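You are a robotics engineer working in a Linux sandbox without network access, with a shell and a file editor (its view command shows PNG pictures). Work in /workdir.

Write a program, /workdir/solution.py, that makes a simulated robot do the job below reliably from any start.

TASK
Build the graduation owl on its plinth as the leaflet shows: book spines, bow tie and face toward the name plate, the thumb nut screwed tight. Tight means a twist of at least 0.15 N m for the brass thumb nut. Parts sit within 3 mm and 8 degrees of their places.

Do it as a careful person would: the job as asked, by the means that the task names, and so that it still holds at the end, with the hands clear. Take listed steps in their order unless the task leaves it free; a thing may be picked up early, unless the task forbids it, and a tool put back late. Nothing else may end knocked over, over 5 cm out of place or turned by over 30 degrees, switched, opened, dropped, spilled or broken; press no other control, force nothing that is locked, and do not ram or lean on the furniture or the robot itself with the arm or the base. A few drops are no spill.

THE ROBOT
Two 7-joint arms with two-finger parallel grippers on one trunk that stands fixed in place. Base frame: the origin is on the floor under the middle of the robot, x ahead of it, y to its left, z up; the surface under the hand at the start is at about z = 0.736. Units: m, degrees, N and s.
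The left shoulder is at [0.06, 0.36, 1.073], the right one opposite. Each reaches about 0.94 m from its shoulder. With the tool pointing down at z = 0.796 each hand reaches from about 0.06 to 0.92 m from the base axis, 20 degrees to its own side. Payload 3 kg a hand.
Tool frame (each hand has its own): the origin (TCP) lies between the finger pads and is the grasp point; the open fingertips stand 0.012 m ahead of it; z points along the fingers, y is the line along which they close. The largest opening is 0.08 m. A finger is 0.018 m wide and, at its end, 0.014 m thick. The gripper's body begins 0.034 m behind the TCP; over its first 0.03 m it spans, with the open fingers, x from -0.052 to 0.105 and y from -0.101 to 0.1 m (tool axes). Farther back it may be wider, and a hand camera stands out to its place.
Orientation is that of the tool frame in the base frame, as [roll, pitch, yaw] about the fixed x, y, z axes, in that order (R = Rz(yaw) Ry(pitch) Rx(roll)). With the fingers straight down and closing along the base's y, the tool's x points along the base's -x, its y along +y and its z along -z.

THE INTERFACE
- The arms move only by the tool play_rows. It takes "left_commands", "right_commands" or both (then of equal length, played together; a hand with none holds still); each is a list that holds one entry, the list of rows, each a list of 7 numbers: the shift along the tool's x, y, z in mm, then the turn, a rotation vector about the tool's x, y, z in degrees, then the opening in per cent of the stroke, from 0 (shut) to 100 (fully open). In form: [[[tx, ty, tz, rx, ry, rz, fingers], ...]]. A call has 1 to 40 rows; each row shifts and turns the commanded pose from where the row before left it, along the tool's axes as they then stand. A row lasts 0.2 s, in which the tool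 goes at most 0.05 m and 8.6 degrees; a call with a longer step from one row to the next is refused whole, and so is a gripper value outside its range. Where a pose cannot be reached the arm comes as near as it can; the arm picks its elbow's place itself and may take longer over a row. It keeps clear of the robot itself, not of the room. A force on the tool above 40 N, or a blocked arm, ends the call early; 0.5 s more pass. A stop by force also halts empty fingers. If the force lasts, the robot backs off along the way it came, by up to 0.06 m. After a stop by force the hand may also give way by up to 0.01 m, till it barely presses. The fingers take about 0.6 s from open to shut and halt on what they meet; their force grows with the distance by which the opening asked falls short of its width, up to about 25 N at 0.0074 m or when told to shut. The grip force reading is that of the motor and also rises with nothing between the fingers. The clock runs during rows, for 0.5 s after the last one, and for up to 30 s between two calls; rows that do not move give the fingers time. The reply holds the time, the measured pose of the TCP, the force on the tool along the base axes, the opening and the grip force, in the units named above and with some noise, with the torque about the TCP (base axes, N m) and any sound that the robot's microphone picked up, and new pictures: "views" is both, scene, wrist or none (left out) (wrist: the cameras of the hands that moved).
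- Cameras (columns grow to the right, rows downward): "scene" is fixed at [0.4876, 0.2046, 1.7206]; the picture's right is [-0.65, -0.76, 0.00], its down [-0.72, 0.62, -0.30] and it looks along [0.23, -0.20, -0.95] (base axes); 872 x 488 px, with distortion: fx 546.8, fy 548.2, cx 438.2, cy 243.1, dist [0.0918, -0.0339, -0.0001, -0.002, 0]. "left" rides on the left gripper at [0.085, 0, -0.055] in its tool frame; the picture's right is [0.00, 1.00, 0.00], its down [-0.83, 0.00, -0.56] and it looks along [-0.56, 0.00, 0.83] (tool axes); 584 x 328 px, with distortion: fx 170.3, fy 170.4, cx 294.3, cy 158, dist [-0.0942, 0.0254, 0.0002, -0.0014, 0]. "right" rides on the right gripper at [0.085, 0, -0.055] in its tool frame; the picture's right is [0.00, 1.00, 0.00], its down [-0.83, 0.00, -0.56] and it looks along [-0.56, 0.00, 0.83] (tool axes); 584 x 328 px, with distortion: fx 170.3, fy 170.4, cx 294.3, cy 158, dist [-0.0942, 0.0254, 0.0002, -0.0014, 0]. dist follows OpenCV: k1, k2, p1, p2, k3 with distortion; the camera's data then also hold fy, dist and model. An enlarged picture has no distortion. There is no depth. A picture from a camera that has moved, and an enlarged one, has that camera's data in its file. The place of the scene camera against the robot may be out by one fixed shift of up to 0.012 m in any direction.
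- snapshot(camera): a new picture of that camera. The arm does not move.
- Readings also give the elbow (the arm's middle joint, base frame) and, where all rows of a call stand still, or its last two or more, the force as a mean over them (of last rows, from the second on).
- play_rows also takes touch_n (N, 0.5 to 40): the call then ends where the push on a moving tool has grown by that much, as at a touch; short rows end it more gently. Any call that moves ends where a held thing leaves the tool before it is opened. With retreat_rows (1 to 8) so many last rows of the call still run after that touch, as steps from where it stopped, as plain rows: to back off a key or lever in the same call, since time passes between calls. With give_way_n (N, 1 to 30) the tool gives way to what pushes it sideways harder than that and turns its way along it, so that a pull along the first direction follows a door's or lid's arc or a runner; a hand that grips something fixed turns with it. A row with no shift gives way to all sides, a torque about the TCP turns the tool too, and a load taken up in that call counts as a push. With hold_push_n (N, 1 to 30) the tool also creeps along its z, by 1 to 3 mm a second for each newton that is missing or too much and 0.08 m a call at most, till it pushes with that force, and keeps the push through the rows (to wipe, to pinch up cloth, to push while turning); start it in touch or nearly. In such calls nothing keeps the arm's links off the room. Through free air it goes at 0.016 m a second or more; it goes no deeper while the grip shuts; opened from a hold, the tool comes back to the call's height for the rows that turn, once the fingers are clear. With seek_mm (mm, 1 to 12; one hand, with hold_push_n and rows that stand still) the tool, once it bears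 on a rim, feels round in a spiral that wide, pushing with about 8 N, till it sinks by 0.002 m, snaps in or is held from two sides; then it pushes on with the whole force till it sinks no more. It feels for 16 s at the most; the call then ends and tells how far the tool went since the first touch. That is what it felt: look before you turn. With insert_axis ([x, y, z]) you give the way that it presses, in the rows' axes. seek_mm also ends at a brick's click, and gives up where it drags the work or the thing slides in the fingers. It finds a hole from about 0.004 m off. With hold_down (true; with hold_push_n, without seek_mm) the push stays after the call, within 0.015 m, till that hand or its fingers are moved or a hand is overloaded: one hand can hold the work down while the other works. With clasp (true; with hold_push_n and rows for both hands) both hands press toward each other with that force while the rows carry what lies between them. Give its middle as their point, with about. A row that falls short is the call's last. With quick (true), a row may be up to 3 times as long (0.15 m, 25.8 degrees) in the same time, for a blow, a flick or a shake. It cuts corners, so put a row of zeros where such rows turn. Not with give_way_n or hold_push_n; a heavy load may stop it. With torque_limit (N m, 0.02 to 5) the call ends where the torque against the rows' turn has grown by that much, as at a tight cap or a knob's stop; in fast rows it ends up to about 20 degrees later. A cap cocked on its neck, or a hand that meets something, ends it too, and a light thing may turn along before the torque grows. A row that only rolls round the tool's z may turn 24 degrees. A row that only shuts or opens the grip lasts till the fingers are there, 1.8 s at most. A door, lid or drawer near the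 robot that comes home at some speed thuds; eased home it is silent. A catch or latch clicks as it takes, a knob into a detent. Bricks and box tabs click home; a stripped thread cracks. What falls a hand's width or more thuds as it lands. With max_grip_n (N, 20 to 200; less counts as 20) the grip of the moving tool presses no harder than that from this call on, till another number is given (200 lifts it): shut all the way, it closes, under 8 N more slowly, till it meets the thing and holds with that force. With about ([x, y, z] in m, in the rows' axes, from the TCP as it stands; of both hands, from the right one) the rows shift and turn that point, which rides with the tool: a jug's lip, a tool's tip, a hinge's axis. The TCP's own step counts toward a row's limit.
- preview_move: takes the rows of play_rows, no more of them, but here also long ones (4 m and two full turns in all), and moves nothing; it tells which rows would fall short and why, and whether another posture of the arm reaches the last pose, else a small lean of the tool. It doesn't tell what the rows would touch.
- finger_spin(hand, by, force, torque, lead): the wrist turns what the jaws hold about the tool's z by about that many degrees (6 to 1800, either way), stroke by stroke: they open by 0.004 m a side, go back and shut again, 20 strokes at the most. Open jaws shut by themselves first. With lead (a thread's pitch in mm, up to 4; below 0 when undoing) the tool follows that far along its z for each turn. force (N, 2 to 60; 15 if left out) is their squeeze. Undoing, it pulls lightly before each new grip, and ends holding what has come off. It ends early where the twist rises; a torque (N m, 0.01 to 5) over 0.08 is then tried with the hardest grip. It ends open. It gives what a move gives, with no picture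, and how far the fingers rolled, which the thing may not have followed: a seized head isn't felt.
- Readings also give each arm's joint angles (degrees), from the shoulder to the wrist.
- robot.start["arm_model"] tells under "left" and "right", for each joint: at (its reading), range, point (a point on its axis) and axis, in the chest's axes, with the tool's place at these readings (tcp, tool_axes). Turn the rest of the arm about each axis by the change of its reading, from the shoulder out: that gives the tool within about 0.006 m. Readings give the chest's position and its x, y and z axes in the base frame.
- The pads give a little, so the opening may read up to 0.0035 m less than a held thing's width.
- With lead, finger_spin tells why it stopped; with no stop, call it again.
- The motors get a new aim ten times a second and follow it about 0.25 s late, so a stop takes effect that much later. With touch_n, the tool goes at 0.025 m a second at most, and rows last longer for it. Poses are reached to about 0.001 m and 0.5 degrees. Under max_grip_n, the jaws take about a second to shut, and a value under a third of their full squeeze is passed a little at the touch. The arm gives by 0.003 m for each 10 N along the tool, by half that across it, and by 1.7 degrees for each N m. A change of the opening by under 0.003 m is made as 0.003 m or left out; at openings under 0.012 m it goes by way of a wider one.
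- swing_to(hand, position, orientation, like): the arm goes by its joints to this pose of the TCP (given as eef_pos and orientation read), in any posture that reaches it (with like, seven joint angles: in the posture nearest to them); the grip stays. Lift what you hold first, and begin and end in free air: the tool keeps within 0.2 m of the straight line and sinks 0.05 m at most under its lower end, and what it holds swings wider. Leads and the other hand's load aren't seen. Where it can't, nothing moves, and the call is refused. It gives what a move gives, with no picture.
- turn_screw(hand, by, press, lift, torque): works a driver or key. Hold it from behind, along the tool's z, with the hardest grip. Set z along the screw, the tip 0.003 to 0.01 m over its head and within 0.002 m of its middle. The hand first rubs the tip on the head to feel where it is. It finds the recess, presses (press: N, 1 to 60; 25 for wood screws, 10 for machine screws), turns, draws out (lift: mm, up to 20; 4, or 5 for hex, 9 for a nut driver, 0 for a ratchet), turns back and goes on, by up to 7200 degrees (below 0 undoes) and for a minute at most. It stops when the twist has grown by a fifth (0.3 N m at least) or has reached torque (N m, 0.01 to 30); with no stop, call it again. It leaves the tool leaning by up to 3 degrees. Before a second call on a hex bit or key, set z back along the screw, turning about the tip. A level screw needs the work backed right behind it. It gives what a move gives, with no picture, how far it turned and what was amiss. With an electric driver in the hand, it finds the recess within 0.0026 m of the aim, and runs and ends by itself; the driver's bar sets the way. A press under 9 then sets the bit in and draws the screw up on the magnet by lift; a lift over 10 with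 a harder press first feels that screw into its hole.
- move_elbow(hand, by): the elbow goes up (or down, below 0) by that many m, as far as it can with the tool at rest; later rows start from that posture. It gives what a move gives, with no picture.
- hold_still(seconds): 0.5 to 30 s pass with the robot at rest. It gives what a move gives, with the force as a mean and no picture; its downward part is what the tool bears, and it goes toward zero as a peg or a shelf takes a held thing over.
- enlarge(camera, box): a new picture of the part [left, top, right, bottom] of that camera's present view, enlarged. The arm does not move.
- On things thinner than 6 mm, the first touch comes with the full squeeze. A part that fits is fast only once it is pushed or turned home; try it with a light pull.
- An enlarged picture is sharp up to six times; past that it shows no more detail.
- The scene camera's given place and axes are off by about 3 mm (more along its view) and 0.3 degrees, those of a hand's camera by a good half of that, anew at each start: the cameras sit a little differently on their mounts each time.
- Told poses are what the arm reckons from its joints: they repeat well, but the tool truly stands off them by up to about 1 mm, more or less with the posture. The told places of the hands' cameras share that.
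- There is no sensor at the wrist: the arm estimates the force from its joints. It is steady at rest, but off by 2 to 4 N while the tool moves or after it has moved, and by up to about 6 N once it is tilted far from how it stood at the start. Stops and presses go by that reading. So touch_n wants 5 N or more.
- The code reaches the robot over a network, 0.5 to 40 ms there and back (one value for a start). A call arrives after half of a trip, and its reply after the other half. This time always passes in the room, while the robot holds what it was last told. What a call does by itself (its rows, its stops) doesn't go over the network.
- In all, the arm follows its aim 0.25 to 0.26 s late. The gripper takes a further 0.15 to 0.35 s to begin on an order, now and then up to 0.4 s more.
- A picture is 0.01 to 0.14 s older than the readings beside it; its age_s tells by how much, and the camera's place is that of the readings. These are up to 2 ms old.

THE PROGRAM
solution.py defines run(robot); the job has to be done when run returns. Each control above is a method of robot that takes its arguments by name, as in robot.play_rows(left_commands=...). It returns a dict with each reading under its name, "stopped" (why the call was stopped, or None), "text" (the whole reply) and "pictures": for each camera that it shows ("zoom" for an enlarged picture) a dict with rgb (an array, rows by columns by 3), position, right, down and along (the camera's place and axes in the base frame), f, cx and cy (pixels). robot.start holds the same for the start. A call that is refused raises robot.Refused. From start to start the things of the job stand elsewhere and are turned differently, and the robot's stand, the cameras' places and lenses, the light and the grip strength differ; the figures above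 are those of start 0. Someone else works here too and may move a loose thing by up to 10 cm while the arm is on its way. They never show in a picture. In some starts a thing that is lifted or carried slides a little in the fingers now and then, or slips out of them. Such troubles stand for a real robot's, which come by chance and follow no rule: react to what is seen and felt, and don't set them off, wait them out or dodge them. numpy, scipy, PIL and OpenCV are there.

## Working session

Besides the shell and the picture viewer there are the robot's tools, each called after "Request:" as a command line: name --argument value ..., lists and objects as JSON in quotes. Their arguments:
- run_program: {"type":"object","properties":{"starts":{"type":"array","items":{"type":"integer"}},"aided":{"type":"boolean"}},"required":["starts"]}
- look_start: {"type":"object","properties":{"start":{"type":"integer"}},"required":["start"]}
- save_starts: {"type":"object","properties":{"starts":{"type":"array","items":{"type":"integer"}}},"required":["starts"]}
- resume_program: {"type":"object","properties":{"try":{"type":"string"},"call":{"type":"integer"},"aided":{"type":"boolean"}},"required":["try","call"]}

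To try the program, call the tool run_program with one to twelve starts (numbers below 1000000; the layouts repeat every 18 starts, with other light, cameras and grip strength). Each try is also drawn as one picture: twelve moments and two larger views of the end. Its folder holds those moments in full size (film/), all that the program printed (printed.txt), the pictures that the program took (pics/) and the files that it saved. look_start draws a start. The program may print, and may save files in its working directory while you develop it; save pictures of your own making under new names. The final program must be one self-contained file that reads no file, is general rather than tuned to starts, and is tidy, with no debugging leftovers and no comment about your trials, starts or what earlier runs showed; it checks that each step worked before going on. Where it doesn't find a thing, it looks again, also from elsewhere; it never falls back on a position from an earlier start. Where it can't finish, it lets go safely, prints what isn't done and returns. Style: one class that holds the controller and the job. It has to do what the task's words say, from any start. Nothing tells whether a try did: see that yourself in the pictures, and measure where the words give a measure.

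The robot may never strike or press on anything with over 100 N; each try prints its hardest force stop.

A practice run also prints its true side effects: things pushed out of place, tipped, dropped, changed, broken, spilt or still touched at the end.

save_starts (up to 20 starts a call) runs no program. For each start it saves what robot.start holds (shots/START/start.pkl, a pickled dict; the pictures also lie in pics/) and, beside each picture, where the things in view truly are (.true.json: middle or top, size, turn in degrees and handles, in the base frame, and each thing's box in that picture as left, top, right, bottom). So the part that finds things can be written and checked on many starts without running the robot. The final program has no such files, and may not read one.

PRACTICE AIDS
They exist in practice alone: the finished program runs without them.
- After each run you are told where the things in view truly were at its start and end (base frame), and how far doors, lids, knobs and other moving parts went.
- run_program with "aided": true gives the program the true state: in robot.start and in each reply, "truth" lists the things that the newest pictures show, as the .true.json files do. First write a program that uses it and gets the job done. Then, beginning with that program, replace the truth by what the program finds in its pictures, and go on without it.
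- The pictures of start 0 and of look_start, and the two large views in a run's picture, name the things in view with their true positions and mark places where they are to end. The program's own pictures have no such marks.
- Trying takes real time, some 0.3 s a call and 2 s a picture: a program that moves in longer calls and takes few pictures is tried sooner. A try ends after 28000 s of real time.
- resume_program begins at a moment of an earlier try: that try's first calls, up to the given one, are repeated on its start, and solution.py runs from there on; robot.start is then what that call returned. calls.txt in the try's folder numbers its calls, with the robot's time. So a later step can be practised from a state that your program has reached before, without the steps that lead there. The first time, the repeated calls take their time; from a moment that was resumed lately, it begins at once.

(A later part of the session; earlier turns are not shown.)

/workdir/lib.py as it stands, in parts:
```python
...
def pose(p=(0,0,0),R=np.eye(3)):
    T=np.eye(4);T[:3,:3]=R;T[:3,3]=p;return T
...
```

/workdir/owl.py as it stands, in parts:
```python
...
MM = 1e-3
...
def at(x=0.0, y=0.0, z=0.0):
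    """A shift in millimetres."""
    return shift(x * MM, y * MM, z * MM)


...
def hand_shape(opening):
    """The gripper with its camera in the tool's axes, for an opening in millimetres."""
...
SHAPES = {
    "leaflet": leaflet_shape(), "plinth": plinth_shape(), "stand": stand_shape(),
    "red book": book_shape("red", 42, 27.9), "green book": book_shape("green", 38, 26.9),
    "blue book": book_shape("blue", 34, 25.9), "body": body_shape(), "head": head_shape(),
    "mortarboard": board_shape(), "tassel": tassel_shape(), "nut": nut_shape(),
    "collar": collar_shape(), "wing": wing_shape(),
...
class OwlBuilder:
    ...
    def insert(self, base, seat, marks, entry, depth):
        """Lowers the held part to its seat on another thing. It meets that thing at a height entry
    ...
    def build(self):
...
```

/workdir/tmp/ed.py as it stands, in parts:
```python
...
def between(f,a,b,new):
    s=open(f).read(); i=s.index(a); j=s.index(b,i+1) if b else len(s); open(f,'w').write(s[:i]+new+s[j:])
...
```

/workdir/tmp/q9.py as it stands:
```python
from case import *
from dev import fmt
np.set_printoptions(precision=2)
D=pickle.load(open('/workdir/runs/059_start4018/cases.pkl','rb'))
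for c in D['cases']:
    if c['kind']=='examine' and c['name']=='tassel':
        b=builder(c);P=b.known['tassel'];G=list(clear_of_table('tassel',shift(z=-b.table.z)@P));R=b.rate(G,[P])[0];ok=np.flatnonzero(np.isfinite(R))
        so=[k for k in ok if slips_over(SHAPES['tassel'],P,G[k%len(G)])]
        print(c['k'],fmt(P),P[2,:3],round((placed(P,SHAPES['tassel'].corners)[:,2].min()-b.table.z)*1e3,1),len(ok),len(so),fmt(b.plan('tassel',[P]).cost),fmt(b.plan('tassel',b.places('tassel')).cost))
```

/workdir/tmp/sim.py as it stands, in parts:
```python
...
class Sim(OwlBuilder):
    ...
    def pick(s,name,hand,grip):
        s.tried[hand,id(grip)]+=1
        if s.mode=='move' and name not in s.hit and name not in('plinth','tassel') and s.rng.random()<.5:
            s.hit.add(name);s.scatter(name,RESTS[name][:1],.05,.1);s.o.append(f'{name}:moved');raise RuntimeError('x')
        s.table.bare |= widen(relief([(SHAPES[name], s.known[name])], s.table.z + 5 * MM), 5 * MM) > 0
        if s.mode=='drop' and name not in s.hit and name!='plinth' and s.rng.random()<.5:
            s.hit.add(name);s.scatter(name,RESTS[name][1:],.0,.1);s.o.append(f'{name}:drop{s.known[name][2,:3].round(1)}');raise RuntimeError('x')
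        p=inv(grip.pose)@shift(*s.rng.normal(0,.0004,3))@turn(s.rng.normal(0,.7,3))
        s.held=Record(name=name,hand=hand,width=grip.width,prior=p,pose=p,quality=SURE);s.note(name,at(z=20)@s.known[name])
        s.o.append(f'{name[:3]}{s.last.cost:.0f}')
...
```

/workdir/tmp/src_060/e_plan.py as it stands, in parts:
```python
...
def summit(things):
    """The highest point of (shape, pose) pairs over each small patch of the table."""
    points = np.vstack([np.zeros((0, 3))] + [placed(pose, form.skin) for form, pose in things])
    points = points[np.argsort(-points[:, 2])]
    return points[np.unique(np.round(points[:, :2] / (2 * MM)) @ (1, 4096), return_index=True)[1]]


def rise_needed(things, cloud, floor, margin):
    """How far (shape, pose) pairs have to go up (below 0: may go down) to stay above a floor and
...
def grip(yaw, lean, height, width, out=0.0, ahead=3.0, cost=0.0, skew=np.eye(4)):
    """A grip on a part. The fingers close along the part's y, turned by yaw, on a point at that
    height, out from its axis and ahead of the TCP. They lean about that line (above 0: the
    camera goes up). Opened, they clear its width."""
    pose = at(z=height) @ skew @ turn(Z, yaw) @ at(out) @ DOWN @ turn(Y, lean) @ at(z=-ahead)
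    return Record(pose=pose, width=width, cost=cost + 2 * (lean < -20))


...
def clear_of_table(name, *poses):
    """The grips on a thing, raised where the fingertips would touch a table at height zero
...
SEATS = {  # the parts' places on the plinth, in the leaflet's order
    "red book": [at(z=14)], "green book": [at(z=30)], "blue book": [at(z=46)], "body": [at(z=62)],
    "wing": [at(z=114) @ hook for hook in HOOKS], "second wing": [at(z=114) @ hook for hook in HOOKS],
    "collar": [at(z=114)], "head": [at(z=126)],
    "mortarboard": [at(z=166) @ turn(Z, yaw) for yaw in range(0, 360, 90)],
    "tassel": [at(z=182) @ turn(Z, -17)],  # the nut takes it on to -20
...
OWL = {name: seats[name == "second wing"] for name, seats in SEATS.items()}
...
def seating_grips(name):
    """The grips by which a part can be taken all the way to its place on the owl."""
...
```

Request:
run_program --starts '[5004,5005,5006,5007,5008,5009,5010,5011,5012]' --aided true

```text
start 5004: the program ran to its end; ended at 835 s after 774 calls; force stops 0; side effects: none; picture: runs/060_start5004/film.png
truly, at the start (base frame, m): owl plinth middle [0.622, 0.128, 0.838], turned -21.0 degrees; red wooden book middle [0.65, 0.334, 0.748], turned -7.0 degrees; green wooden book middle [0.62, 0.43, 0.748], turned 68.0 degrees; blue wooden book middle [0.794, 0.216, 0.748], turned 156.0 degrees; owl body middle [0.749, 0.319, 0.766], turned 13.0 degrees; owl wing middle [0.836, -0.153, 0.763], turned 24.0 degrees; owl wing middle [0.809, -0.086, 0.763], turned -113.0 degrees; bow tie collar middle [0.615, -0.148, 0.746], turned -14.0 degrees; owl head middle [0.813, 0.086, 0.76], turned -18.0 degrees; mortarboard middle [0.845, -0.052, 0.748], turned -77.0 degrees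; gold tassel middle [0.661, -0.033, 0.776], turned -113.0 degrees; brass thumb nut middle [0.734, 0.11, 0.747], turned -4.0 degrees; crayon box middle [0.578, -0.231, 0.753], turned -97.0 degrees; raisin box middle [0.571, -0.326, 0.753], turned -94.0 degrees; wing stand middle [0.629, -0.019, 0.769], turned -113.0 degrees; sticker box middle [0.564, -0.421, 0.753], turned -91.0 degrees
truly, at the end (base frame, m): owl plinth middle [0.677, 0.26, 0.838], turned 75.0 degrees; red wooden book middle [0.677, 0.26, 0.762], turned 75.0 degrees; green wooden book middle [0.677, 0.26, 0.778], turned 75.0 degrees; blue wooden book middle [0.677, 0.26, 0.794], turned 75.0 degrees; owl body middle [0.677, 0.26, 0.828], turned 76.0 degrees; owl wing middle [0.684, 0.284, 0.834], turned 76.0 degrees; owl wing middle [0.672, 0.236, 0.834], turned -104.0 degrees; bow tie collar middle [0.615, -0.148, 0.746], turned -14.0 degrees; owl head middle [0.813, 0.086, 0.76], turned -18.0 degrees; mortarboard middle [0.845, -0.052, 0.748], turned -77.0 degrees; gold tassel middle [0.661, -0.033, 0.776], turned -113.0 degrees; brass thumb nut middle [0.734, 0.11, 0.747], turned -4.0 degrees; sticker box middle [0.564, -0.421, 0.753], turned -91.0 degrees; raisin box middle [0.571, -0.326, 0.753], turned -94.0 degrees; crayon box middle [0.578, -0.231, 0.753], turned -97.0 degrees
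Trouble: not enough values to unpack (expected 2, got 1).
Trouble: not enough values to unpack (expected 2, got 1).
Trouble: not enough values to unpack (expected 2, got 1).
Trouble: not enough values to unpack (expected 2, got 1).
Trouble: not enough values to unpack (expected 2, got 1).
Trouble: not enough values to unpack (expected 2, got 1).
Trouble: not enough values to unpack (expected 2, got 1).
Trouble: not enough values to unpack (expected 2, got 1).
Trouble: not enough values to unpack (expected 2, got 1).
Trouble: not enough values to unpack (expected 2, got 1).
Trouble: not enough values to unpack (expected 2, got 1).
Trouble: not enough values to unpack (expected 2, got 1).
Not done: collar, head, mortarboard, tassel, nut.

start 5005: the program ran to its end; ended at 1277 s after 1079 calls; force stops 0; side effects: none; picture: runs/060_start5005/film.png
truly, at the start (base frame, m): owl plinth middle [0.763, -0.004, 0.835], turned -94.0 degrees; red wooden book middle [0.643, 0.145, 0.744], turned -93.0 degrees; green wooden book middle [0.63, 0.04, 0.744], turned -137.0 degrees; blue wooden book middle [0.732, 0.127, 0.744], turned 101.0 degrees; owl body middle [0.822, 0.158, 0.762], turned -12.0 degrees; owl wing middle [0.845, -0.07, 0.759], turned 77.0 degrees; owl wing middle [0.689, 0.209, 0.759], turned 39.0 degrees; bow tie collar middle [0.629, -0.238, 0.742], turned -156.0 degrees; owl head middle [0.847, 0.25, 0.756], turned 83.0 degrees; mortarboard middle [0.811, -0.125, 0.744], turned -105.0 degrees; gold tassel middle [0.652, -0.115, 0.772], turned -122.0 degrees; brass thumb nut middle [0.841, 0.081, 0.744], turned -54.0 degrees; wing stand middle [0.622, -0.096, 0.765], turned -122.0 degrees; crayon box middle [0.569, -0.372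, 0.749], turned -97.0 degrees; raisin box middle [0.562, -0.467, 0.749], turned -94.0 degrees
truly, at the end (base frame, m): owl plinth middle [0.633, 0.16, 0.835], turned -75.0 degrees; red wooden book middle [0.633, 0.16, 0.758], turned -75.0 degrees; green wooden book middle [0.633, 0.16, 0.774], turned -75.0 degrees; blue wooden book middle [0.633, 0.16, 0.79], turned -75.0 degrees; owl body middle [0.633, 0.16, 0.824], turned -75.0 degrees; owl wing middle [0.639, 0.136, 0.83], turned -75.0 degrees; owl wing middle [0.627, 0.184, 0.83], turned 105.0 degrees; bow tie collar middle [0.629, -0.238, 0.742], turned -156.0 degrees; owl head middle [0.847, 0.25, 0.756], turned 83.0 degrees; mortarboard middle [0.811, -0.125, 0.744], turned -105.0 degrees; gold tassel middle [0.652, -0.115, 0.772], turned -122.0 degrees; brass thumb nut middle [0.841, 0.081, 0.744], turned -54.0 degrees; crayon box middle [0.569, -0.372, 0.749], turned -97.0 degrees; raisin box middle [0.562, -0.467, 0.749], turned -94.0 degrees; sticker box middle [0.556, -0.561, 0.749], turned -91.0 degrees
Trouble: the red book has slipped out of the hand.
Trouble: the blue book is not where it was.
Trouble: the second wing has turned in the hand.
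Trouble: the fingers did not close on the second wing as they should.
Trouble: not enough values to unpack (expected 2, got 1).
Trouble: not enough values to unpack (expected 2, got 1).
Trouble: not enough values to unpack (expected 2, got 1).
Trouble: not enough values to unpack (expected 2, got 1).
Trouble: not enough values to unpack (expected 2, got 1).
Trouble: not enough values to unpack (expected 2, got 1).
Trouble: not enough values to unpack (expected 2, got 1).
Trouble: not enough values to unpack (expected 2, got 1).
Trouble: not enough values to unpack (expected 2, got 1).
Trouble: not enough values to unpack (expected 2, got 1).
Trouble: not enough values to unpack (expected 2, got 1).
Trouble: not enough values to unpack (expected 2, got 1).
Not done: collar, head, mortarboard, tassel, nut.

start 5006: the program ran to its end; ended at 826 s after 799 calls; force stops 0; side effects: none; picture: runs/060_start5006/film.png
truly, at the start (base frame, m): owl plinth middle [0.776, 0.243, 0.837], turned 93.0 degrees; red wooden book middle [0.66, 0.286, 0.746], turned 133.0 degrees; green wooden book middle [0.883, 0.474, 0.746], turned 125.0 degrees; blue wooden book middle [0.64, 0.146, 0.746], turned 166.0 degrees; owl body middle [0.645, 0.415, 0.764], turned -173.0 degrees; owl wing middle [0.634, -0.069, 0.762], turned 151.0 degrees; owl wing middle [0.856, 0.266, 0.762], turned 139.0 degrees; bow tie collar middle [0.772, 0.11, 0.744], turned -43.0 degrees; owl head middle [0.743, 0.417, 0.758], turned 99.0 degrees; mortarboard middle [0.797, -0.052, 0.746], turned 114.0 degrees; gold tassel middle [0.675, 0.045, 0.774], turned -80.0 degrees; brass thumb nut middle [0.841, 0.114, 0.746], turned 67.0 degrees; crayon box middle [0.63, -0.215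, 0.751], turned -87.0 degrees; wing stand middle [0.64, 0.04, 0.767], turned -80.0 degrees; raisin box middle [0.641, -0.309, 0.751], turned -84.0 degrees; sticker box middle [0.651, -0.404, 0.751], turned -81.0 degrees
truly, at the end (base frame, m): owl plinth middle [0.61, 0.221, 0.837], turned -75.0 degrees; red wooden book middle [0.61, 0.22, 0.76], turned -75.0 degrees; green wooden book middle [0.61, 0.22, 0.776], turned -75.0 degrees; blue wooden book middle [0.61, 0.221, 0.792], turned -75.0 degrees; owl body middle [0.61, 0.22, 0.826], turned -75.0 degrees; owl wing middle [0.616, 0.196, 0.832], turned -75.0 degrees; owl wing middle [0.603, 0.244, 0.832], turned 104.0 degrees; bow tie collar middle [0.772, 0.11, 0.744], turned -43.0 degrees; owl head middle [0.743, 0.417, 0.758], turned 99.0 degrees; mortarboard middle [0.797, -0.052, 0.746], turned 114.0 degrees; gold tassel middle [0.675, 0.045, 0.774], turned -80.0 degrees; brass thumb nut middle [0.841, 0.114, 0.746], turned 67.0 degrees; raisin box middle [0.641, -0.309, 0.751], turned -84.0 degrees; sticker box middle [0.651, -0.404, 0.751], turned -81.0 degrees; crayon box middle [0.63, -0.215, 0.751], turned -87.0 degrees
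Trouble: the blue book is not where it was.
Trouble: not enough values to unpack (expected 2, got 1).
Trouble: not enough values to unpack (expected 2, got 1).
Trouble: not enough values to unpack (expected 2, got 1).
Trouble: not enough values to unpack (expected 2, got 1).
Trouble: not enough values to unpack (expected 2, got 1).
Trouble: not enough values to unpack (expected 2, got 1).
Trouble: not enough values to unpack (expected 2, got 1).
Trouble: not enough values to unpack (expected 2, got 1).
Trouble: not enough values to unpack (expected 2, got 1).
Trouble: not enough values to unpack (expected 2, got 1).
Trouble: not enough values to unpack (expected 2, got 1).
Trouble: not enough values to unpack (expected 2, got 1).
Not done: collar, head, mortarboard, tassel, nut.

start 5007: the program ran to its end; ended at 956 s after 875 calls; force stops 0; side effects: none; picture: runs/060_start5007/film.png
truly, at the start (base frame, m): owl plinth middle [0.798, 0.076, 0.844], turned -137.0 degrees; red wooden book middle [0.566, 0.146, 0.753], turned 162.0 degrees; green wooden book middle [0.612, 0.324, 0.753], turned 8.0 degrees; blue wooden book middle [0.688, 0.213, 0.753], turned -164.0 degrees; owl body middle [0.813, 0.243, 0.771], turned 137.0 degrees; owl wing middle [0.558, -0.056, 0.753], turned -78.0 degrees; owl wing middle [0.533, -0.157, 0.769], turned 30.0 degrees; bow tie collar middle [0.577, 0.027, 0.751], turned -171.0 degrees; owl head middle [0.672, 0.116, 0.765], turned -174.0 degrees; mortarboard middle [0.777, -0.092, 0.753], turned -20.0 degrees; gold tassel middle [0.688, -0.087, 0.781], turned -78.0 degrees; brass thumb nut middle [0.555, -0.111, 0.753], turned -78.0 degrees; wing stand middle [0.654, -0.093, 0.774], turned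 -78.0 degrees; crayon box middle [0.584, -0.342, 0.758], turned -90.0 degrees; raisin box middle [0.588, -0.437, 0.758], turned -87.0 degrees; owl leaflet middle [0.985, 0.096, 0.878], turned -89.0 degrees
truly, at the end (base frame, m): owl plinth middle [0.765, 0.043, 0.844], turned -105.0 degrees; red wooden book middle [0.765, 0.042, 0.767], turned -106.0 degrees; green wooden book middle [0.765, 0.043, 0.783], turned -105.0 degrees; blue wooden book middle [0.765, 0.043, 0.799], turned -105.0 degrees; owl body middle [0.765, 0.043, 0.833], turned -105.0 degrees; owl wing middle [0.771, 0.067, 0.839], turned 75.0 degrees; owl wing middle [0.758, 0.019, 0.839], turned -105.0 degrees; bow tie collar middle [0.577, 0.027, 0.751], turned -171.0 degrees; owl head middle [0.672, 0.116, 0.765], turned -174.0 degrees; mortarboard middle [0.777, -0.092, 0.753], turned -20.0 degrees; gold tassel middle [0.689, -0.086, 0.781], turned -78.0 degrees; brass thumb nut middle [0.555, -0.111, 0.753], turned -78.0 degrees; crayon box middle [0.584, -0.342, 0.758], turned -90.0 degrees; raisin box middle [0.588, -0.437, 0.758], turned -87.0 degrees; sticker box middle [0.592, -0.532, 0.758], turned -84.0 degrees
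Trouble: the body is not where it was.
Trouble: not enough values to unpack (expected 2, got 1).
Trouble: not enough values to unpack (expected 2, got 1).
Trouble: not enough values to unpack (expected 2, got 1).
Trouble: not enough values to unpack (expected 2, got 1).
Trouble: not enough values to unpack (expected 2, got 1).
Trouble: not enough values to unpack (expected 2, got 1).
Trouble: not enough values to unpack (expected 2, got 1).
Trouble: not enough values to unpack (expected 2, got 1).
Trouble: not enough values to unpack (expected 2, got 1).
Trouble: not enough values to unpack (expected 2, got 1).
Trouble: not enough values to unpack (expected 2, got 1).
Trouble: not enough values to unpack (expected 2, got 1).
Not done: collar, head, mortarboard, tassel, nut.

start 5008: the program ran to its end; ended at 700 s after 725 calls; force stops 0; side effects: none; picture: runs/060_start5008/film.png
truly, at the start (base frame, m): owl plinth middle [0.764, 0.04, 0.839], turned -80.0 degrees; red wooden book middle [0.605, 0.215, 0.749], turned -107.0 degrees; green wooden book middle [0.7, 0.327, 0.749], turned 124.0 degrees; blue wooden book middle [0.722, 0.203, 0.749], turned -75.0 degrees; owl body middle [0.818, 0.236, 0.767], turned -149.0 degrees; owl wing middle [0.572, 0.023, 0.764], turned 84.0 degrees; owl wing middle [0.664, 0.111, 0.764], turned 168.0 degrees; bow tie collar middle [0.86, -0.059, 0.747], turned -166.0 degrees; owl head middle [0.817, 0.15, 0.761], turned 2.0 degrees; mortarboard middle [0.807, -0.171, 0.749], turned -42.0 degrees; gold tassel middle [0.698, -0.13, 0.777], turned -106.0 degrees; brass thumb nut middle [0.851, 0.045, 0.748], turned 151.0 degrees; wing stand middle [0.665, -0.119, 0.77], turned -106.0 degrees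; crayon box middle [0.62, -0.343, 0.754], turned -89.0 degrees; raisin box middle [0.627, -0.438, 0.754], turned -86.0 degrees
truly, at the end (base frame, m): owl plinth middle [0.764, 0.04, 0.839], turned -80.0 degrees; red wooden book middle [0.764, 0.04, 0.763], turned -81.0 degrees; green wooden book middle [0.763, 0.041, 0.779], turned -80.0 degrees; blue wooden book middle [0.763, 0.041, 0.795], turned -80.0 degrees; owl body middle [0.764, 0.041, 0.829], turned -80.0 degrees; owl wing middle [0.759, 0.065, 0.834], turned 100.0 degrees; owl wing middle [0.768, 0.016, 0.834], turned -80.0 degrees; bow tie collar middle [0.86, -0.059, 0.747], turned -166.0 degrees; owl head middle [0.817, 0.15, 0.761], turned 2.0 degrees; mortarboard middle [0.807, -0.171, 0.749], turned -42.0 degrees; gold tassel middle [0.698, -0.13, 0.777], turned -106.0 degrees; brass thumb nut middle [0.851, 0.045, 0.748], turned 151.0 degrees; crayon box middle [0.62, -0.343, 0.754], turned -89.0 degrees; raisin box middle [0.627, -0.438, 0.754], turned -86.0 degrees; sticker box middle [0.634, -0.533, 0.754], turned -83.0 degrees
Trouble: not enough values to unpack (expected 2, got 1).
Trouble: not enough values to unpack (expected 2, got 1).
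Trouble: not enough values to unpack (expected 2, got 1).
Trouble: not enough values to unpack (expected 2, got 1).
Trouble: not enough values to unpack (expected 2, got 1).
Trouble: not enough values to unpack (expected 2, got 1).
Trouble: not enough values to unpack (expected 2, got 1).
Trouble: not enough values to unpack (expected 2, got 1).
Trouble: not enough values to unpack (expected 2, got 1).
Trouble: not enough values to unpack (expected 2, got 1).
Trouble: not enough values to unpack (expected 2, got 1).
Trouble: not enough values to unpack (expected 2, got 1).
Not done: collar, head, mortarboard, tassel, nut.

start 5009: the program ran to its end; ended at 1029 s after 955 calls; force stops 0; side effects: none; picture: runs/060_start5009/film.png
truly, at the start (base frame, m): owl plinth middle [0.829, 0.19, 0.832], turned 121.0 degrees; red wooden book middle [0.621, 0.284, 0.741], turned 83.0 degrees; green wooden book middle [0.886, 0.49, 0.741], turned 16.0 degrees; blue wooden book middle [0.743, 0.407, 0.741], turned 140.0 degrees; owl body middle [0.618, 0.509, 0.759], turned -3.0 degrees; owl wing middle [0.561, -0.127, 0.756], turned 67.0 degrees; owl wing middle [0.618, 0.339, 0.756], turned 51.0 degrees; bow tie collar middle [0.744, -0.093, 0.739], turned 45.0 degrees; owl head middle [0.859, 0.024, 0.753], turned -175.0 degrees; mortarboard middle [0.595, 0.173, 0.741], turned -135.0 degrees; gold tassel middle [0.667, 0.054, 0.769], turned -69.0 degrees; brass thumb nut middle [0.682, -0.076, 0.741], turned 174.0 degrees; wing stand middle [0.634, 0.042, 0.762], turned -69.0 degrees; crayon box middle [0.6, -0.199, 0.746], turned -91.0 degrees; raisin box middle [0.603, -0.294, 0.746], turned -88.0 degrees
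truly, at the end (base frame, m): owl plinth middle [0.793, 0.189, 0.832], turned 76.0 degrees; red wooden book middle [0.793, 0.189, 0.755], turned 76.0 degrees; green wooden book middle [0.793, 0.189, 0.771], turned 76.0 degrees; blue wooden book middle [0.793, 0.189, 0.787], turned -104.0 degrees; owl body middle [0.793, 0.189, 0.821], turned 76.0 degrees; owl wing middle [0.799, 0.213, 0.827], turned 76.0 degrees; owl wing middle [0.787, 0.165, 0.827], turned -104.0 degrees; bow tie collar middle [0.744, -0.093, 0.739], turned 45.0 degrees; owl head middle [0.859, 0.024, 0.753], turned -175.0 degrees; mortarboard middle [0.595, 0.173, 0.741], turned -135.0 degrees; gold tassel middle [0.667, 0.054, 0.769], turned -69.0 degrees; brass thumb nut middle [0.682, -0.076, 0.741], turned 174.0 degrees; sticker box middle [0.607, -0.389, 0.746], turned -85.0 degrees; raisin box middle [0.603, -0.294, 0.746], turned -88.0 degrees; crayon box middle [0.6, -0.199, 0.746], turned -91.0 degrees
Trouble: the blue book has slipped out of the hand.
Trouble: the second wing has slipped out of the hand.
Trouble: not enough values to unpack (expected 2, got 1).
Trouble: not enough values to unpack (expected 2, got 1).
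Trouble: not enough values to unpack (expected 2, got 1).
Trouble: not enough values to unpack (expected 2, got 1).
Trouble: not enough values to unpack (expected 2, got 1).
Trouble: not enough values to unpack (expected 2, got 1).
Trouble: not enough values to unpack (expected 2, got 1).
Trouble: not enough values to unpack (expected 2, got 1).
Trouble: not enough values to unpack (expected 2, got 1).
Trouble: not enough values to unpack (expected 2, got 1).
Trouble: not enough values to unpack (expected 2, got 1).
Trouble: not enough values to unpack (expected 2, got 1).
Not done: collar, head, mortarboard, tassel, nut.

start 5010: the program ran to its end; ended at 910 s after 844 calls; force stops 0; side effects: none; picture: runs/060_start5010/film.png
truly, at the start (base frame, m): owl plinth middle [0.743, 0.069, 0.843], turned -89.0 degrees; red wooden book middle [0.704, 0.21, 0.753], turned 59.0 degrees; green wooden book middle [0.769, 0.335, 0.753], turned -118.0 degrees; blue wooden book middle [0.833, -0.032, 0.753], turned 75.0 degrees; owl body middle [0.595, 0.237, 0.771], turned -15.0 degrees; owl wing middle [0.709, -0.102, 0.767], turned 144.0 degrees; owl wing middle [0.578, -0.15, 0.768], turned 70.0 degrees; bow tie collar middle [0.729, -0.214, 0.751], turned -115.0 degrees; owl head middle [0.832, 0.194, 0.765], turned 180.0 degrees; mortarboard middle [0.684, -0.136, 0.753], turned -117.0 degrees; gold tassel middle [0.633, -0.029, 0.781], turned -89.0 degrees; brass thumb nut middle [0.646, 0.129, 0.752], turned 75.0 degrees; wing stand middle [0.597, -0.029, 0.774], turned -89.0 degrees; crayon box middle [0.559, -0.302, 0.758], turned -96.0 degrees; raisin box middle [0.555, -0.397, 0.758], turned -93.0 degrees; sticker box middle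 [0.551, -0.492, 0.758], turned -90.0 degrees
truly, at the end (base frame, m): owl plinth middle [0.704, 0.068, 0.843], turned 75.0 degrees; red wooden book middle [0.705, 0.068, 0.767], turned 75.0 degrees; green wooden book middle [0.705, 0.068, 0.783], turned 75.0 degrees; blue wooden book middle [0.704, 0.068, 0.799], turned 75.0 degrees; owl body middle [0.704, 0.068, 0.833], turned 74.0 degrees; owl wing middle [0.698, 0.044, 0.838], turned -105.0 degrees; owl wing middle [0.711, 0.092, 0.838], turned 75.0 degrees; bow tie collar middle [0.729, -0.214, 0.751], turned -115.0 degrees; owl head middle [0.832, 0.194, 0.765], turned 180.0 degrees; mortarboard middle [0.69, 0.222, 0.753], turned -120.0 degrees; gold tassel middle [0.633, -0.029, 0.781], turned -89.0 degrees; brass thumb nut middle [0.646, 0.129, 0.752], turned 75.0 degrees; raisin box middle [0.555, -0.397, 0.758], turned -93.0 degrees; crayon box middle [0.559, -0.302, 0.758], turned -96.0 degrees; sticker box middle [0.551, -0.492, 0.758], turned -90.0 degrees
Trouble: the second wing is not where it was.
Trouble: not enough values to unpack (expected 2, got 1).
Trouble: not enough values to unpack (expected 2, got 1).
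Trouble: not enough values to unpack (expected 2, got 1).
Trouble: not enough values to unpack (expected 2, got 1).
Trouble: not enough values to unpack (expected 2, got 1).
Trouble: not enough values to unpack (expected 2, got 1).
Trouble: not enough values to unpack (expected 2, got 1).
Trouble: not enough values to unpack (expected 2, got 1).
Trouble: not enough values to unpack (expected 2, got 1).
Trouble: not enough values to unpack (expected 2, got 1).
Trouble: not enough values to unpack (expected 2, got 1).
Trouble: not enough values to unpack (expected 2, got 1).
Not done: collar, head, mortarboard, tassel, nut.

start 5011: the program ran to its end; ended at 940 s after 883 calls; force stops 0; side effects: none; picture: runs/060_start5011/film.png
truly, at the start (base frame, m): owl plinth middle [0.787, 0.098, 0.844], turned -81.0 degrees; red wooden book middle [0.583, 0.224, 0.754], turned -3.0 degrees; green wooden book middle [0.617, 0.383, 0.754], turned 69.0 degrees; blue wooden book middle [0.623, 0.112, 0.754], turned -72.0 degrees; owl body middle [0.807, 0.403, 0.772], turned -129.0 degrees; owl wing middle [0.678, 0.195, 0.769], turned 84.0 degrees; owl wing middle [0.689, 0.147, 0.769], turned -49.0 degrees; bow tie collar middle [0.621, -0.177, 0.752], turned 37.0 degrees; owl head middle [0.789, 0.256, 0.766], turned 43.0 degrees; mortarboard middle [0.787, -0.137, 0.754], turned 35.0 degrees; gold tassel middle [0.739, -0.023, 0.782], turned -79.0 degrees; brass thumb nut middle [0.562, -0.06, 0.753], turned -22.0 degrees; crayon box middle [0.618, -0.261, 0.759], turned -86.0 degrees; wing stand middle [0.704, -0.029, 0.775], turned -79.0 degrees; raisin box middle [0.629, -0.355, 0.759], turned -83.0 degrees; folded yellow t-shirt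 middle [0.897, -0.321, 0.78], turned -82.0 degrees
truly, at the end (base frame, m): owl plinth middle [0.788, 0.099, 0.844], turned 165.0 degrees; red wooden book middle [0.788, 0.099, 0.768], turned 165.0 degrees; green wooden book middle [0.789, 0.099, 0.784], turned 165.0 degrees; blue wooden book middle [0.788, 0.099, 0.8], turned 163.0 degrees; owl body middle [0.788, 0.099, 0.834], turned 165.0 degrees; owl wing middle [0.812, 0.093, 0.839], turned -15.0 degrees; owl wing middle [0.764, 0.106, 0.839], turned 165.0 degrees; bow tie collar middle [0.621, -0.177, 0.752], turned 37.0 degrees; owl head middle [0.789, 0.256, 0.766], turned 43.0 degrees; mortarboard middle [0.787, -0.137, 0.754], turned 35.0 degrees; gold tassel middle [0.739, -0.023, 0.782], turned -79.0 degrees; brass thumb nut middle [0.562, -0.06, 0.753], turned -22.0 degrees; raisin box middle [0.629, -0.355, 0.759], turned -83.0 degrees; crayon box middle [0.618, -0.261, 0.759], turned -86.0 degrees; sticker box middle [0.64, -0.449, 0.759], turned -80.0 degrees
Trouble: the green book has slipped out of the hand.
Trouble: the second wing has turned in the hand.
Trouble: not enough values to unpack (expected 2, got 1).
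Trouble: not enough values to unpack (expected 2, got 1).
Trouble: not enough values to unpack (expected 2, got 1).
Trouble: not enough values to unpack (expected 2, got 1).
Trouble: not enough values to unpack (expected 2, got 1).
Trouble: not enough values to unpack (expected 2, got 1).
Trouble: not enough values to unpack (expected 2, got 1).
Trouble: not enough values to unpack (expected 2, got 1).
Trouble: not enough values to unpack (expected 2, got 1).
Trouble: not enough values to unpack (expected 2, got 1).
Trouble: not enough values to unpack (expected 2, got 1).
Trouble: not enough values to unpack (expected 2, got 1).
Not done: collar, head, mortarboard, tassel, nut.

start 5012: the program ran to its end; ended at 1119 s after 962 calls; force stops 0; side effects: none; picture: runs/060_start5012/film.png
truly, at the start (base frame, m): owl plinth middle [0.779, 0.118, 0.846], turned -11.0 degrees; red wooden book middle [0.859, 0.408, 0.756], turned -110.0 degrees; green wooden book middle [0.709, 0.238, 0.756], turned -125.0 degrees; blue wooden book middle [0.589, 0.114, 0.756], turned 71.0 degrees; owl body middle [0.666, 0.359, 0.774], turned -101.0 degrees; owl wing middle [0.668, 0.085, 0.771], turned -88.0 degrees; owl wing middle [0.746, -0.073, 0.771], turned 175.0 degrees; bow tie collar middle [0.799, 0.008, 0.754], turned -72.0 degrees; owl head middle [0.878, 0.24, 0.768], turned -25.0 degrees; mortarboard middle [0.764, -0.114, 0.756], turned -50.0 degrees; gold tassel middle [0.668, -0.012, 0.784], turned -97.0 degrees; brass thumb nut middle [0.862, 0.03, 0.755], turned 44.0 degrees; crayon box middle [0.581, -0.217, 0.761], turned -96.0 degrees; raisin box middle [0.576, -0.312, 0.761], turned -93.0 degrees; wing stand middle [0.634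, -0.007, 0.777], turned -97.0 degrees; sticker box middle [0.571, -0.407, 0.761], turned -90.0 degrees
truly, at the end (base frame, m): owl plinth middle [0.738, 0.307, 0.846], turned 45.0 degrees; red wooden book middle [0.737, 0.307, 0.77], turned 45.0 degrees; green wooden book middle [0.738, 0.307, 0.786], turned 45.0 degrees; blue wooden book middle [0.738, 0.307, 0.802], turned 45.0 degrees; owl body middle [0.738, 0.307, 0.836], turned 41.0 degrees; owl wing middle [0.757, 0.323, 0.841], turned 41.0 degrees; owl wing middle [0.719, 0.29, 0.841], turned -139.0 degrees; bow tie collar middle [0.799, 0.008, 0.754], turned -72.0 degrees; owl head middle [0.878, 0.24, 0.768], turned -25.0 degrees; mortarboard middle [0.764, -0.114, 0.756], turned -50.0 degrees; gold tassel middle [0.668, -0.012, 0.784], turned -97.0 degrees; brass thumb nut middle [0.862, 0.03, 0.755], turned 44.0 degrees; sticker box middle [0.571, -0.407, 0.761], turned -90.0 degrees; raisin box middle [0.576, -0.312, 0.761], turned -93.0 degrees; crayon box middle [0.581, -0.217, 0.761], turned -96.0 degrees
Trouble: the wing has slipped out of the hand.
Trouble: the second wing has turned in the hand.
Trouble: not enough values to unpack (expected 2, got 1).
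Trouble: not enough values to unpack (expected 2, got 1).
Trouble: not enough values to unpack (expected 2, got 1).
Trouble: not enough values to unpack (expected 2, got 1).
Trouble: not enough values to unpack (expected 2, got 1).
Trouble: not enough values to unpack (expected 2, got 1).
Trouble: not enough values to unpack (expected 2, got 1).
Trouble: not enough values to unpack (expected 2, got 1).
Trouble: not enough values to unpack (expected 2, got 1).
Trouble: not enough values to unpack (expected 2, got 1).
Trouble: not enough values to unpack (expected 2, got 1).
Trouble: not enough values to unpack (expected 2, got 1).
Not done: collar, head, mortarboard, tassel, nut.
```

```bash
cd /workdir; grep RAISED runs/060_start5008/log.txt | head -1 | cut -c1-400
```

```text
(no output)
```

```bash
cd /workdir/tmp; tail -12 ../runs/060_start5008/log.txt | cut -c1-200; sed -n 60,100p sim.py; export OMP_NUM_THREADS=1; python3 sim.py plain 0 4 2>&1 | tail -30
```

```text
 682  663 BRING_IN_REACH done []
 682  663 RECOVER
 682  663 SURVEY collar head mortarboard tassel nut
 724  691  identify 2s z0.7399 wall0.60 doubt [] missing [] #72 q0.96
 724  691     leaf plin[-0.9 1.0 0.8 y-0 T0] stan[-0.7 -0.9 -0.0 y-0 T0] red [-0.6 1.3 0.3 y1 T0] gree[0.4 0.3 0.3 y-0 T0] blue[0.4 0.2 0.3 y-0 T0] body[-0.6 0.1 0.3 y-0 T0] head[-1.7 -1.1 -1.0 y7 T0]
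 724  691 plan collar -> cost=4.32 hand=right grip=grip(z[-0.6  0.  -0.8] x[-0.8  0.   0.6] at[ 1.7 -7.4 17.8]) goal=(859.9,-67.5,740.0 y-166.5 t0.0) last=True 0s
 724  691 plan head -> cost=0.39 hand=left grip=grip(z[ 0.1 -0.3 -1. ] x[-0.3  0.9 -0.3] at[-0.3  1.2 25.8]) goal=(814.8,152.1,740.0 y9.1 t0.0) last=True 0s
 724  691 plan mortarboard -> cost=0.21 hand=right grip=grip(z[-0.  -0.3 -0.9] x[-0.  -0.9  0.3] at[ 0. 18. 17.]) goal=(804.5,-171.9,740.0 y47.7 t0.0) last=True 0s
 724  691 plan tassel -> cost=0.00 hand=right grip=grip(z[-0.  0. -1.] x[ 1. -0. -0.] at[ 0. -0.  6.]) goal=(702.2,-110.2,787.1 y-106.0 t0.4) last=True 0s
 724  691 BRING_IN_REACH done []
 724  691 RECOVER
 725  700 END real 818 built 6
    if isinstance(k,str): vars(b).update(pickle.load(open(f'/workdir/tmp/dead/{k}.pkl','rb')));return b
    r=SRC[k];vars(b).update(pickle.load(open(f'/workdir/tmp/lay/{r}.pkl' if r<'021' or r[:3]=='033' else states(r)[1],'rb')))
    b.clutter[b.table.bulky[tuple(np.int32((b.clutter[:,:2]-GRID[0,0])/CELL+.5).T)],2]=b.table.z+.032
    dz=b.known['red book'][2,3]-b.table.z;b.table.z+=dz
    for n,p in b.known.items():
        lo=placed(p,SHAPES[n].corners)[:,2].min()-b.table.z
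        if abs(lo)<.006: b.known[n]=shift(z=-lo)@p
    b.mode,b.o,b.lost,b.hit,b.rng,b.tag=mode,[],{},set(),np.random.default_rng(seed*100+k),f'{mode}{seed}_{k}';return b
def one(a):
    cv2.setNumThreads(1);b=make(*a);t=time.time();owl.print=lambda *a:0;b.build()
    return f'{a[0]} {time.time()-t:.0f}s '+' '.join(b.o)
if __name__=='__main__':
    for l in Pool(2).imap(one,[(k,sys.argv[1],int(sys.argv[2])) for k in (list(map(int,sys.argv[3:])) or sorted(SRC))]): print(l,flush=True)
Traceback (most recent call last):
  File "/workdir/tmp/sim.py", line 51, in persist
    try: s.survey();return step(*names)
                           ~~~~^^^^^^^^
  File "/workdir/owl.py", line 2165, in bring_in_reach
    ends = self.rate(grips, places @ self.seats[name][0]) + [grip.cost for grip in grips] * 2
           ~~~~~~~~~^^^^^^^^^^^^^^^^^^^^^^^^^^^^^^^^^^^^^
  File "/workdir/owl.py", line 1681, in rate
    place, grip = np.nonzero(lowest > self.table.z)
    ^^^^^^^^^^^
ValueError: not enough values to unpack (expected 2, got 1)
Traceback (most recent call last):
  File "/workdir/tmp/sim.py", line 51, in persist
    try: s.survey();return step(*names)
                           ~~~~^^^^^^^^
  File "/workdir/owl.py", line 2165, in bring_in_reach
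    ends = self.rate(grips, places @ self.seats[name][0]) + [grip.cost for grip in grips] * 2
           ~~~~~~~~~^^^^^^^^^^^^^^^^^^^^^^^^^^^^^^^^^^^^^
  File "/workdir/owl.py", line 1681, in rate
    place, grip = np.nonzero(lowest > self.table.z)
    ^^^^^^^^^^^
ValueError: not enough values to unpack (expected 2, got 1)
4 22s red4 gre13_ gre2 blu5 bod3 win3 sec16h sec3 DEAD:collar(861.5,-67.9,737.7 y-166.2 t0.0) hea7 mor0 DEAD:tassel(703.4,-110.6,784.1 y-106.1 t0.4) DEAD:nut(850.9,44.4,737.7 y0.2 t0.0)
```

```bash
cd /workdir/tmp; diff src_058/e_plan.py ../src/e_plan.py; grep -h -A1 "ADD tassel" ../runs/05[0-9]*/log.txt ../runs/04[4-9]*/log.txt | grep "plan tassel" | cut -c1-150; python3 - <<'E'
import sys;sys.path.insert(0,'/workdir')
from owl import *
np.set_printoptions(precision=2,suppress=True)
cloud = summit([(SHAPES["plinth"], np.eye(4))] + [(SHAPES[part], OWL[part]) for part in list(OWL)[:-2]])
for g in clear_of_table('tassel'):
    r=max(rise_needed([(hand_shape(min(80, round(g.width + extra))), OWL['tassel'] @ g.pose)], cloud, 0, MM) for extra in (0,12))
    if r<.005 and g.pose[1,1]>0: print(g.pose[:3,2],g.pose[:3,1],g.pose[:3,3]*1e3,round(r*1e3,1),g.cost)
E
```

```text
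184,189c184,190
< def clear_of_table(name, grips):
<     """The grips, and raised copies of those whose fingertips would touch the table as the part rests on it."""
<     keep, ups = (1.5 if name == "tassel" or "wing" in name else 2.5) * MM, np.array(RESTS[name])[:, 2]
<     for grip in grips:
<         tips = placed(grip.pose, box(9.5, grip.width / 2, (-6.5, 12)) * MM)
<         lifts = np.maximum(0, keep - (tips @ ups[:, :3].T).min(0) - ups[:, 3])
---
> def clear_of_table(name, *poses):
>     """The grips on a thing, raised where the fingertips would touch a table at height zero
>     as the thing rests on it or lies in some further poses."""
>     keep, ups = (1.5 if name == "tassel" or "wing" in name else 2.5) * MM, np.array([*RESTS[name], *poses])[:, 2]
>     for grip in grips_for(name):
>         tips = placed(grip.pose, box(9.5, grip.width / 2 + 12, (-6.5, 12)) * MM)
>         lifts = np.maximum(0, keep - (tips @ ups[:, :3].T).min(0) - ups[:, 3])[:, None] * ups[:, :3]
192c193
<         for lift in {tuple(lift) for lift in (lifts[:, None] * ups[:, :3] + 0.0)[offered]} or [(0, 0, 0)]:
---
>         for lift in {tuple(lift) for lift in lifts[offered].round(4) + 0.0} or [(0, 0, 0)]:
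196d196
< GRIPS = {name: list(clear_of_table(name, grips_for(name))) for name in SHAPES if name not in ("leaflet", "stand")}
212a213,218
> def matches(name, a, b, distance, degrees):
>     """Whether two poses of a part are near each other, at its hole or at a wing's tab."""
>     tip = at(TAB, 0, 30) if "wing" in name else np.eye(4)
>     return near(a @ tip, b @ tip, distance, degrees)
> 
> 
226c232
<     return [grip for grip in GRIPS[name] if (name != "nut" or grip.pose[2, 2] < -0.999) and all(
---
>     return [grip for grip in clear_of_table(name) if (name != "nut" or grip.pose[2, 2] < -0.999) and all(
249c255,256
<     for piece, yaw, lean in itertools.product(matter(SHAPES[name])[:2], range(0, 360, 10), (-34, -15, 10, 35, 51)):
---
>     pieces = matter(SHAPES[name])[:1 if name in ("body", "head") else 2]  # off its middle, a ball would shoot away
>     for piece, yaw, lean in itertools.product(pieces, range(0, 360, 10), (-34, -15, 10, 35, 51)):
 762 1129  plan tassel -> cost=14.23 hand=right grip=grip(z[-0.  0. -1.] x[ 1. -0. -0.] at[ 3.2  0.4 12.3]) goal=(778.6,60.8,737.6 y29.1 t26.9) last=F
 508  779  plan tassel -> cost=2.52 hand=right grip=grip(z[-0.  0. -1.] x[ 1. -0. -0.] at[ 3.2  0.4 12.3]) goal=(737.4,-36.9,931.2 y-31.4 t0.3) last=T
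 611  897  plan tassel -> cost=3.30 hand=right grip=grip(z[ 0.  0. -1.] x[-1.  0. -0.] at[ 3.2  0.4 12.3]) goal=(737.8,-36.3,931.0 y-31.4 t0.1) last=T
 399  592  plan tassel -> cost=5.69 hand=right grip=grip(z[-0.  0. -1.] x[ 1. -0. -0.] at[ 3.2  0.4 12.3]) goal=(609.6,156.9,913.8 y178.3 t0.1) last=T
 506  802  plan tassel -> cost=2.68 hand=left grip=grip(z[ 0.  0. -1.] x[-1.  0. -0.] at[ 3.2  0.4 12.3]) goal=(738.9,221.4,924.1 y-76.0 t0.1) last=Tr
 930 1195  plan tassel -> cost=13.42 hand=right grip=grip(z[-0.  0. -1.] x[ 1. -0. -0.] at[ 3.2  0.4 12.3]) goal=(738.8,-3.0,741.0 y-30.9 t26.9) last=
1077 1386  plan tassel -> cost=inf 0s
1264 1622  plan tassel -> cost=inf 0s
1326 1708  plan tassel -> cost=inf 0s
1512 1940  plan tassel -> cost=6.92 hand=left grip=grip(z[ 0.  0. -1.] x[-0.9 -0.3 -0. ] at[ 3.3  0.4 12.6]) goal=(772.5,267.5,918.3 y-47.0 t0.0) last
 982 1295  plan tassel -> cost=4.49 hand=left grip=grip(z[ 0.  0. -1.] x[-0.9 -0.3 -0. ] at[ 3.3  0.4 12.6]) goal=(775.1,77.0,928.1 y-122.8 t0.3) last
 598  785  plan tassel -> cost=1.90 hand=left grip=grip(z[ 0.  0. -1.] x[-0.9 -0.3 -0. ] at[ 3.3  0.4 12.6]) goal=(669.2,266.4,927.8 y145.7 t0.2) last
3104 3351  plan tassel -> cost=2.33 hand=left grip=grip(z[ 0.  0. -1.] x[-1.  0. -0.] at[ 3.2  0.4 12.3]) goal=(660.5,324.7,923.3 y11.4 t0.2) last=Tru
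 388  588  plan tassel -> cost=3.66 hand=left grip=grip(z[ 0.  0. -1.] x[-0.9 -0.3 -0. ] at[ 3.3  0.4 12.6]) goal=(727.8,194.3,912.9 y56.1 t0.2) last=
[ 0.24  0.09 -0.97] [-0.34  0.94  0.  ] [ 5.8   2.27 10.6 ] 4.7 1.2
[ 0.  0. -1.] [-0.34  0.94  0.  ] [ 3.   1.2 12. ] 1.0 0.2
[-0.24 -0.09 -0.97] [-0.34  0.94  0.  ] [-0.2   0.03 12.5 ] 2.7 1.2
[-0.81 -0.3  -0.5 ] [-0.34  0.94  0.  ] [ 5.54  2.19 10.7 ] 4.7 4.2
[-0.91 -0.33 -0.26] [-0.34  0.94  0.  ] [ 6.02  2.29 10.38] 3.1 5.2
[ 0.24 -0.09 -0.97] [0.34 0.94 0.  ] [ 5.8  -2.27 10.6 ] 4.6 1.2
[ 0. -0. -1.] [0.34 0.94 0.  ] [ 3.  -1.2 12. ] 1.0 0.2
[-0.24  0.09 -0.97] [0.34 0.94 0.  ] [-0.2  -0.03 12.5 ] 2.8 1.2
[-0.81  0.3  -0.5 ] [0.34 0.94 0.  ] [ 5.54 -2.19 10.7 ] 4.9 4.2
[-0.91  0.33 -0.26] [0.34 0.94 0.  ] [ 6.02 -2.29 10.38] 3.1 5.2
```

```bash
cd /workdir/tmp; cat > n22.py <<'E'
from ed import *
between('e_plan.py','''    if name == "tassel":
        return [grip(yaw + half''','''    if name == "nut":
        return [grip(''','''    if name == "tassel":  # only with its ring at the very tips of the fingers does it get down to the mortarboard
        turns = [(yaw + half, abs(yaw) / 100) for half in (0, 180) for yaw in (0, 20, -20, 40, -40)]
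        return [grip(yaw, 0, 3, 20.8, 0, 9.4, cost, at(3.2)) for yaw, cost in turns] + [
            grip(yaw, lean, 3, 20.8, -0.15 * np.sign(lean) * max(0, 45 - abs(lean)), 3, cost + min(abs(lean) / 15, 5))
            for yaw, cost in turns for lean in range(-75, 76, 15)]
''')
build()
E
python3 n22.py; export OMP_NUM_THREADS=1; python3 - <<'E'
import sys;sys.path.insert(0,'/workdir')
from owl import *
print({n:len(seating_grips(n)) for n in SEATS})
E
cat src_058/[a-f]_*.py > /tmp/old_owl.py; python3 - <<'E'
import sys;sys.path.insert(0,'/tmp')
from old_owl import *
print({n:len(seating_grips(n)) for n in SEATS})
E
python3 q9.py; sed -i 's/s.tried\[hand,id(grip)\]/s.tried[hand,grip.pose.tobytes()]/; s/Pool(2)/Pool(1)/' sim.py; timeout 500 python3 sim.py plain 0 0 1 2 3 4 5 6 7 8 9 10 11 2>&1 | tail -30
```

```text
{'red book': 4, 'green book': 16, 'blue book': 15, 'body': 92, 'wing': 32, 'second wing': 29, 'collar': 48, 'head': 70, 'mortarboard': 76, 'tassel': 0, 'nut': 24}
{'red book': 4, 'green book': 16, 'blue book': 15, 'body': 92, 'wing': 32, 'second wing': 29, 'collar': 48, 'head': 70, 'mortarboard': 76, 'tassel': 2, 'nut': 24}
146 (648.1,0.3,740.2 y55.3 t28.8) [0.45 0.18 0.88] -1.1 36 34 1.31 10.87
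151 (670.2,7.0,746.6 y8.4 t90.0) [-0.1   0.99 -0.  ] 0.0 0 0 inf inf
156 (693.1,65.0,746.6 y-155.9 t90.0) [-0.1   0.99 -0.  ] 0.0 0 0 inf inf
161 (667.5,175.5,740.8 y-171.4 t28.1) [ 0.44 -0.18  0.88] -0.6 26 24 2.33 15.36
165 (675.6,181.8,740.6 y-159.3 t28.3) [ 0.44 -0.18  0.88] -0.6 30 28 2.20 14.96
169 (668.7,29.4,740.6 y-114.8 t28.4) [ 0.44 -0.18  0.88] -0.7 44 42 0.32 1.59
174 (662.0,-5.9,740.0 y95.0 t28.2) [ 0.43 -0.19  0.88] -1.4 22 21 1.31 12.57
179 (653.4,-4.4,740.4 y77.9 t28.6) [ 0.45 -0.17  0.88] -0.9 36 34 1.15 13.88
183 (681.0,95.8,741.0 y115.5 t28.4) [0.44 0.18 0.88] -0.2 28 28 1.22 7.70
    ends = self.rate(grips, places @ self.seats[name][0]) + [grip.cost for grip in grips] * 2
           ~~~~~~~~~^^^^^^^^^^^^^^^^^^^^^^^^^^^^^^^^^^^^^
  File "/workdir/owl.py", line 1682, in rate
    place, grip = np.nonzero(lowest > self.table.z)
    ^^^^^^^^^^^
ValueError: not enough values to unpack (expected 2, got 1)
5 33s red15_ red4 gre15_ gre4 blu9 bod1 pli1_(786.3,188.9,736.5 y75.0 t0.0) win3 sec3 DEAD:collar(738.2,-87.0,736.5 y45.2 t0.0) hea22_ hea4 mor2 DEAD:tassel(657.3,72.8,782.5 y-69.1 t1.0) nut0
Traceback (most recent call last):
  File "/workdir/tmp/sim.py", line 51, in persist
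    try: s.survey();return step(*names)
                           ~~~~^^^^^^^^
  File "/workdir/owl.py", line 2166, in bring_in_reach
    ends = self.rate(grips, places @ self.seats[name][0]) + [grip.cost for grip in grips] * 2
           ~~~~~~~~~^^^^^^^^^^^^^^^^^^^^^^^^^^^^^^^^^^^^^
  File "/workdir/owl.py", line 1682, in rate
    place, grip = np.nonzero(lowest > self.table.z)
    ^^^^^^^^^^^
ValueError: not enough values to unpack (expected 2, got 1)
Traceback (most recent call last):
  File "/workdir/tmp/sim.py", line 51, in persist
    try: s.survey();return step(*names)
                           ~~~~^^^^^^^^
  File "/workdir/owl.py", line 2166, in bring_in_reach
    ends = self.rate(grips, places @ self.seats[name][0]) + [grip.cost for grip in grips] * 2
           ~~~~~~~~~^^^^^^^^^^^^^^^^^^^^^^^^^^^^^^^^^^^^^
  File "/workdir/owl.py", line 1682, in rate
    place, grip = np.nonzero(lowest > self.table.z)
    ^^^^^^^^^^^
ValueError: not enough values to unpack (expected 2, got 1)
6 113s pli2_(860.0,-105.0,743.6 y-105.0 t0.0) red40_ red29 gre29_ gre12 blu45_ blu26_ blu8 bod15_ bod4 pli2_(765.0,112.5,743.6 y-90.0 t0.0) win12 mor0_ sec32 DEAD:collar(787.6,-171.3,743.6 y-115.0 t0.0) hea9 mor3 DEAD:tassel(683.1,38.0,788.0 y-89.0 t0.8) nut11_ nut0
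```

```bash
cd /workdir/tmp; sed -i 's/20.8, 0, 9.4, cost/20.8, 0, 9.6, cost/' ../src/e_plan.py; sh ../build.sh; export OMP_NUM_THREADS=1; python3 - <<'E'
import sys;sys.path.insert(0,'/workdir')
from owl import *
print({n:len(seating_grips(n)) for n in SEATS})
E
timeout 560 python3 sim.py plain 0 0 1 2 3 4 5 7 8 9 10 11 12 2>&1 | tail -30
```

```text
{'red book': 4, 'green book': 16, 'blue book': 15, 'body': 92, 'wing': 32, 'second wing': 29, 'collar': 48, 'head': 70, 'mortarboard': 76, 'tassel': 10, 'nut': 24}
0 107s pli0_(657.5,85.0,733.7 y30.0 t0.0) red14_ red2 gre4 blu23 bod2 pli0_(735.0,117.5,733.7 y90.0 t0.0) win16h win4 sec18h sec3 col2 hea16_ hea5 mor1 tas2 nut11_ nut0
1 135s red18_ red3 gre14_ gre1 blu19_ blu1 bod4 win2 pli1_(770.0,152.5,736.5 y-120.0 t0.0) sec37h sec6 pli0_(622.5,195.0,736.5 y-150.0 t0.0) col3 hea3 mor2 tas2 nut18_ nut5
2 68s red13 gre5 blu9 bod2 pli0_(687.5,177.5,741.8 y-105.0 t0.0) win15~ win0 sec3 pli0_(742.5,237.5,741.8 y-30.0 t0.0) col1 hea4 mor3 tas1 nut22_ nut0
3 69s red15_ red3 gre1 blu14_ blu1 bod3 win15h win3 sec10ASIDE[ 0.9 -0.   0.4] pli1_(775.8,75.3,743.5 y-105.0 t0.0) sec1 col6 hea1 mor6 tas3 nut5
4 40s red4 gre13_ gre2 blu5 bod3 win3 sec16h sec3 pli1_(590.0,55.0,737.6 y-165.0 t0.0) col9 hea1 mor2 tas2 nut20_ nut0
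5 39s red15_ red4 gre15_ gre4 blu9 bod1 pli1_(786.3,188.9,736.5 y75.0 t0.0) win3 sec3 pli0_(775.0,242.5,736.5 y150.0 t0.0) col6 hea5 mor2 tas2 nut0
7 62s red16_ red5 gre3 blu15 bod5 pli1_(722.5,357.5,739.6 y-120.0 t0.0) win17h win5 sec16~ sec2 col10 hea5 mor11 tas2 nut0
```

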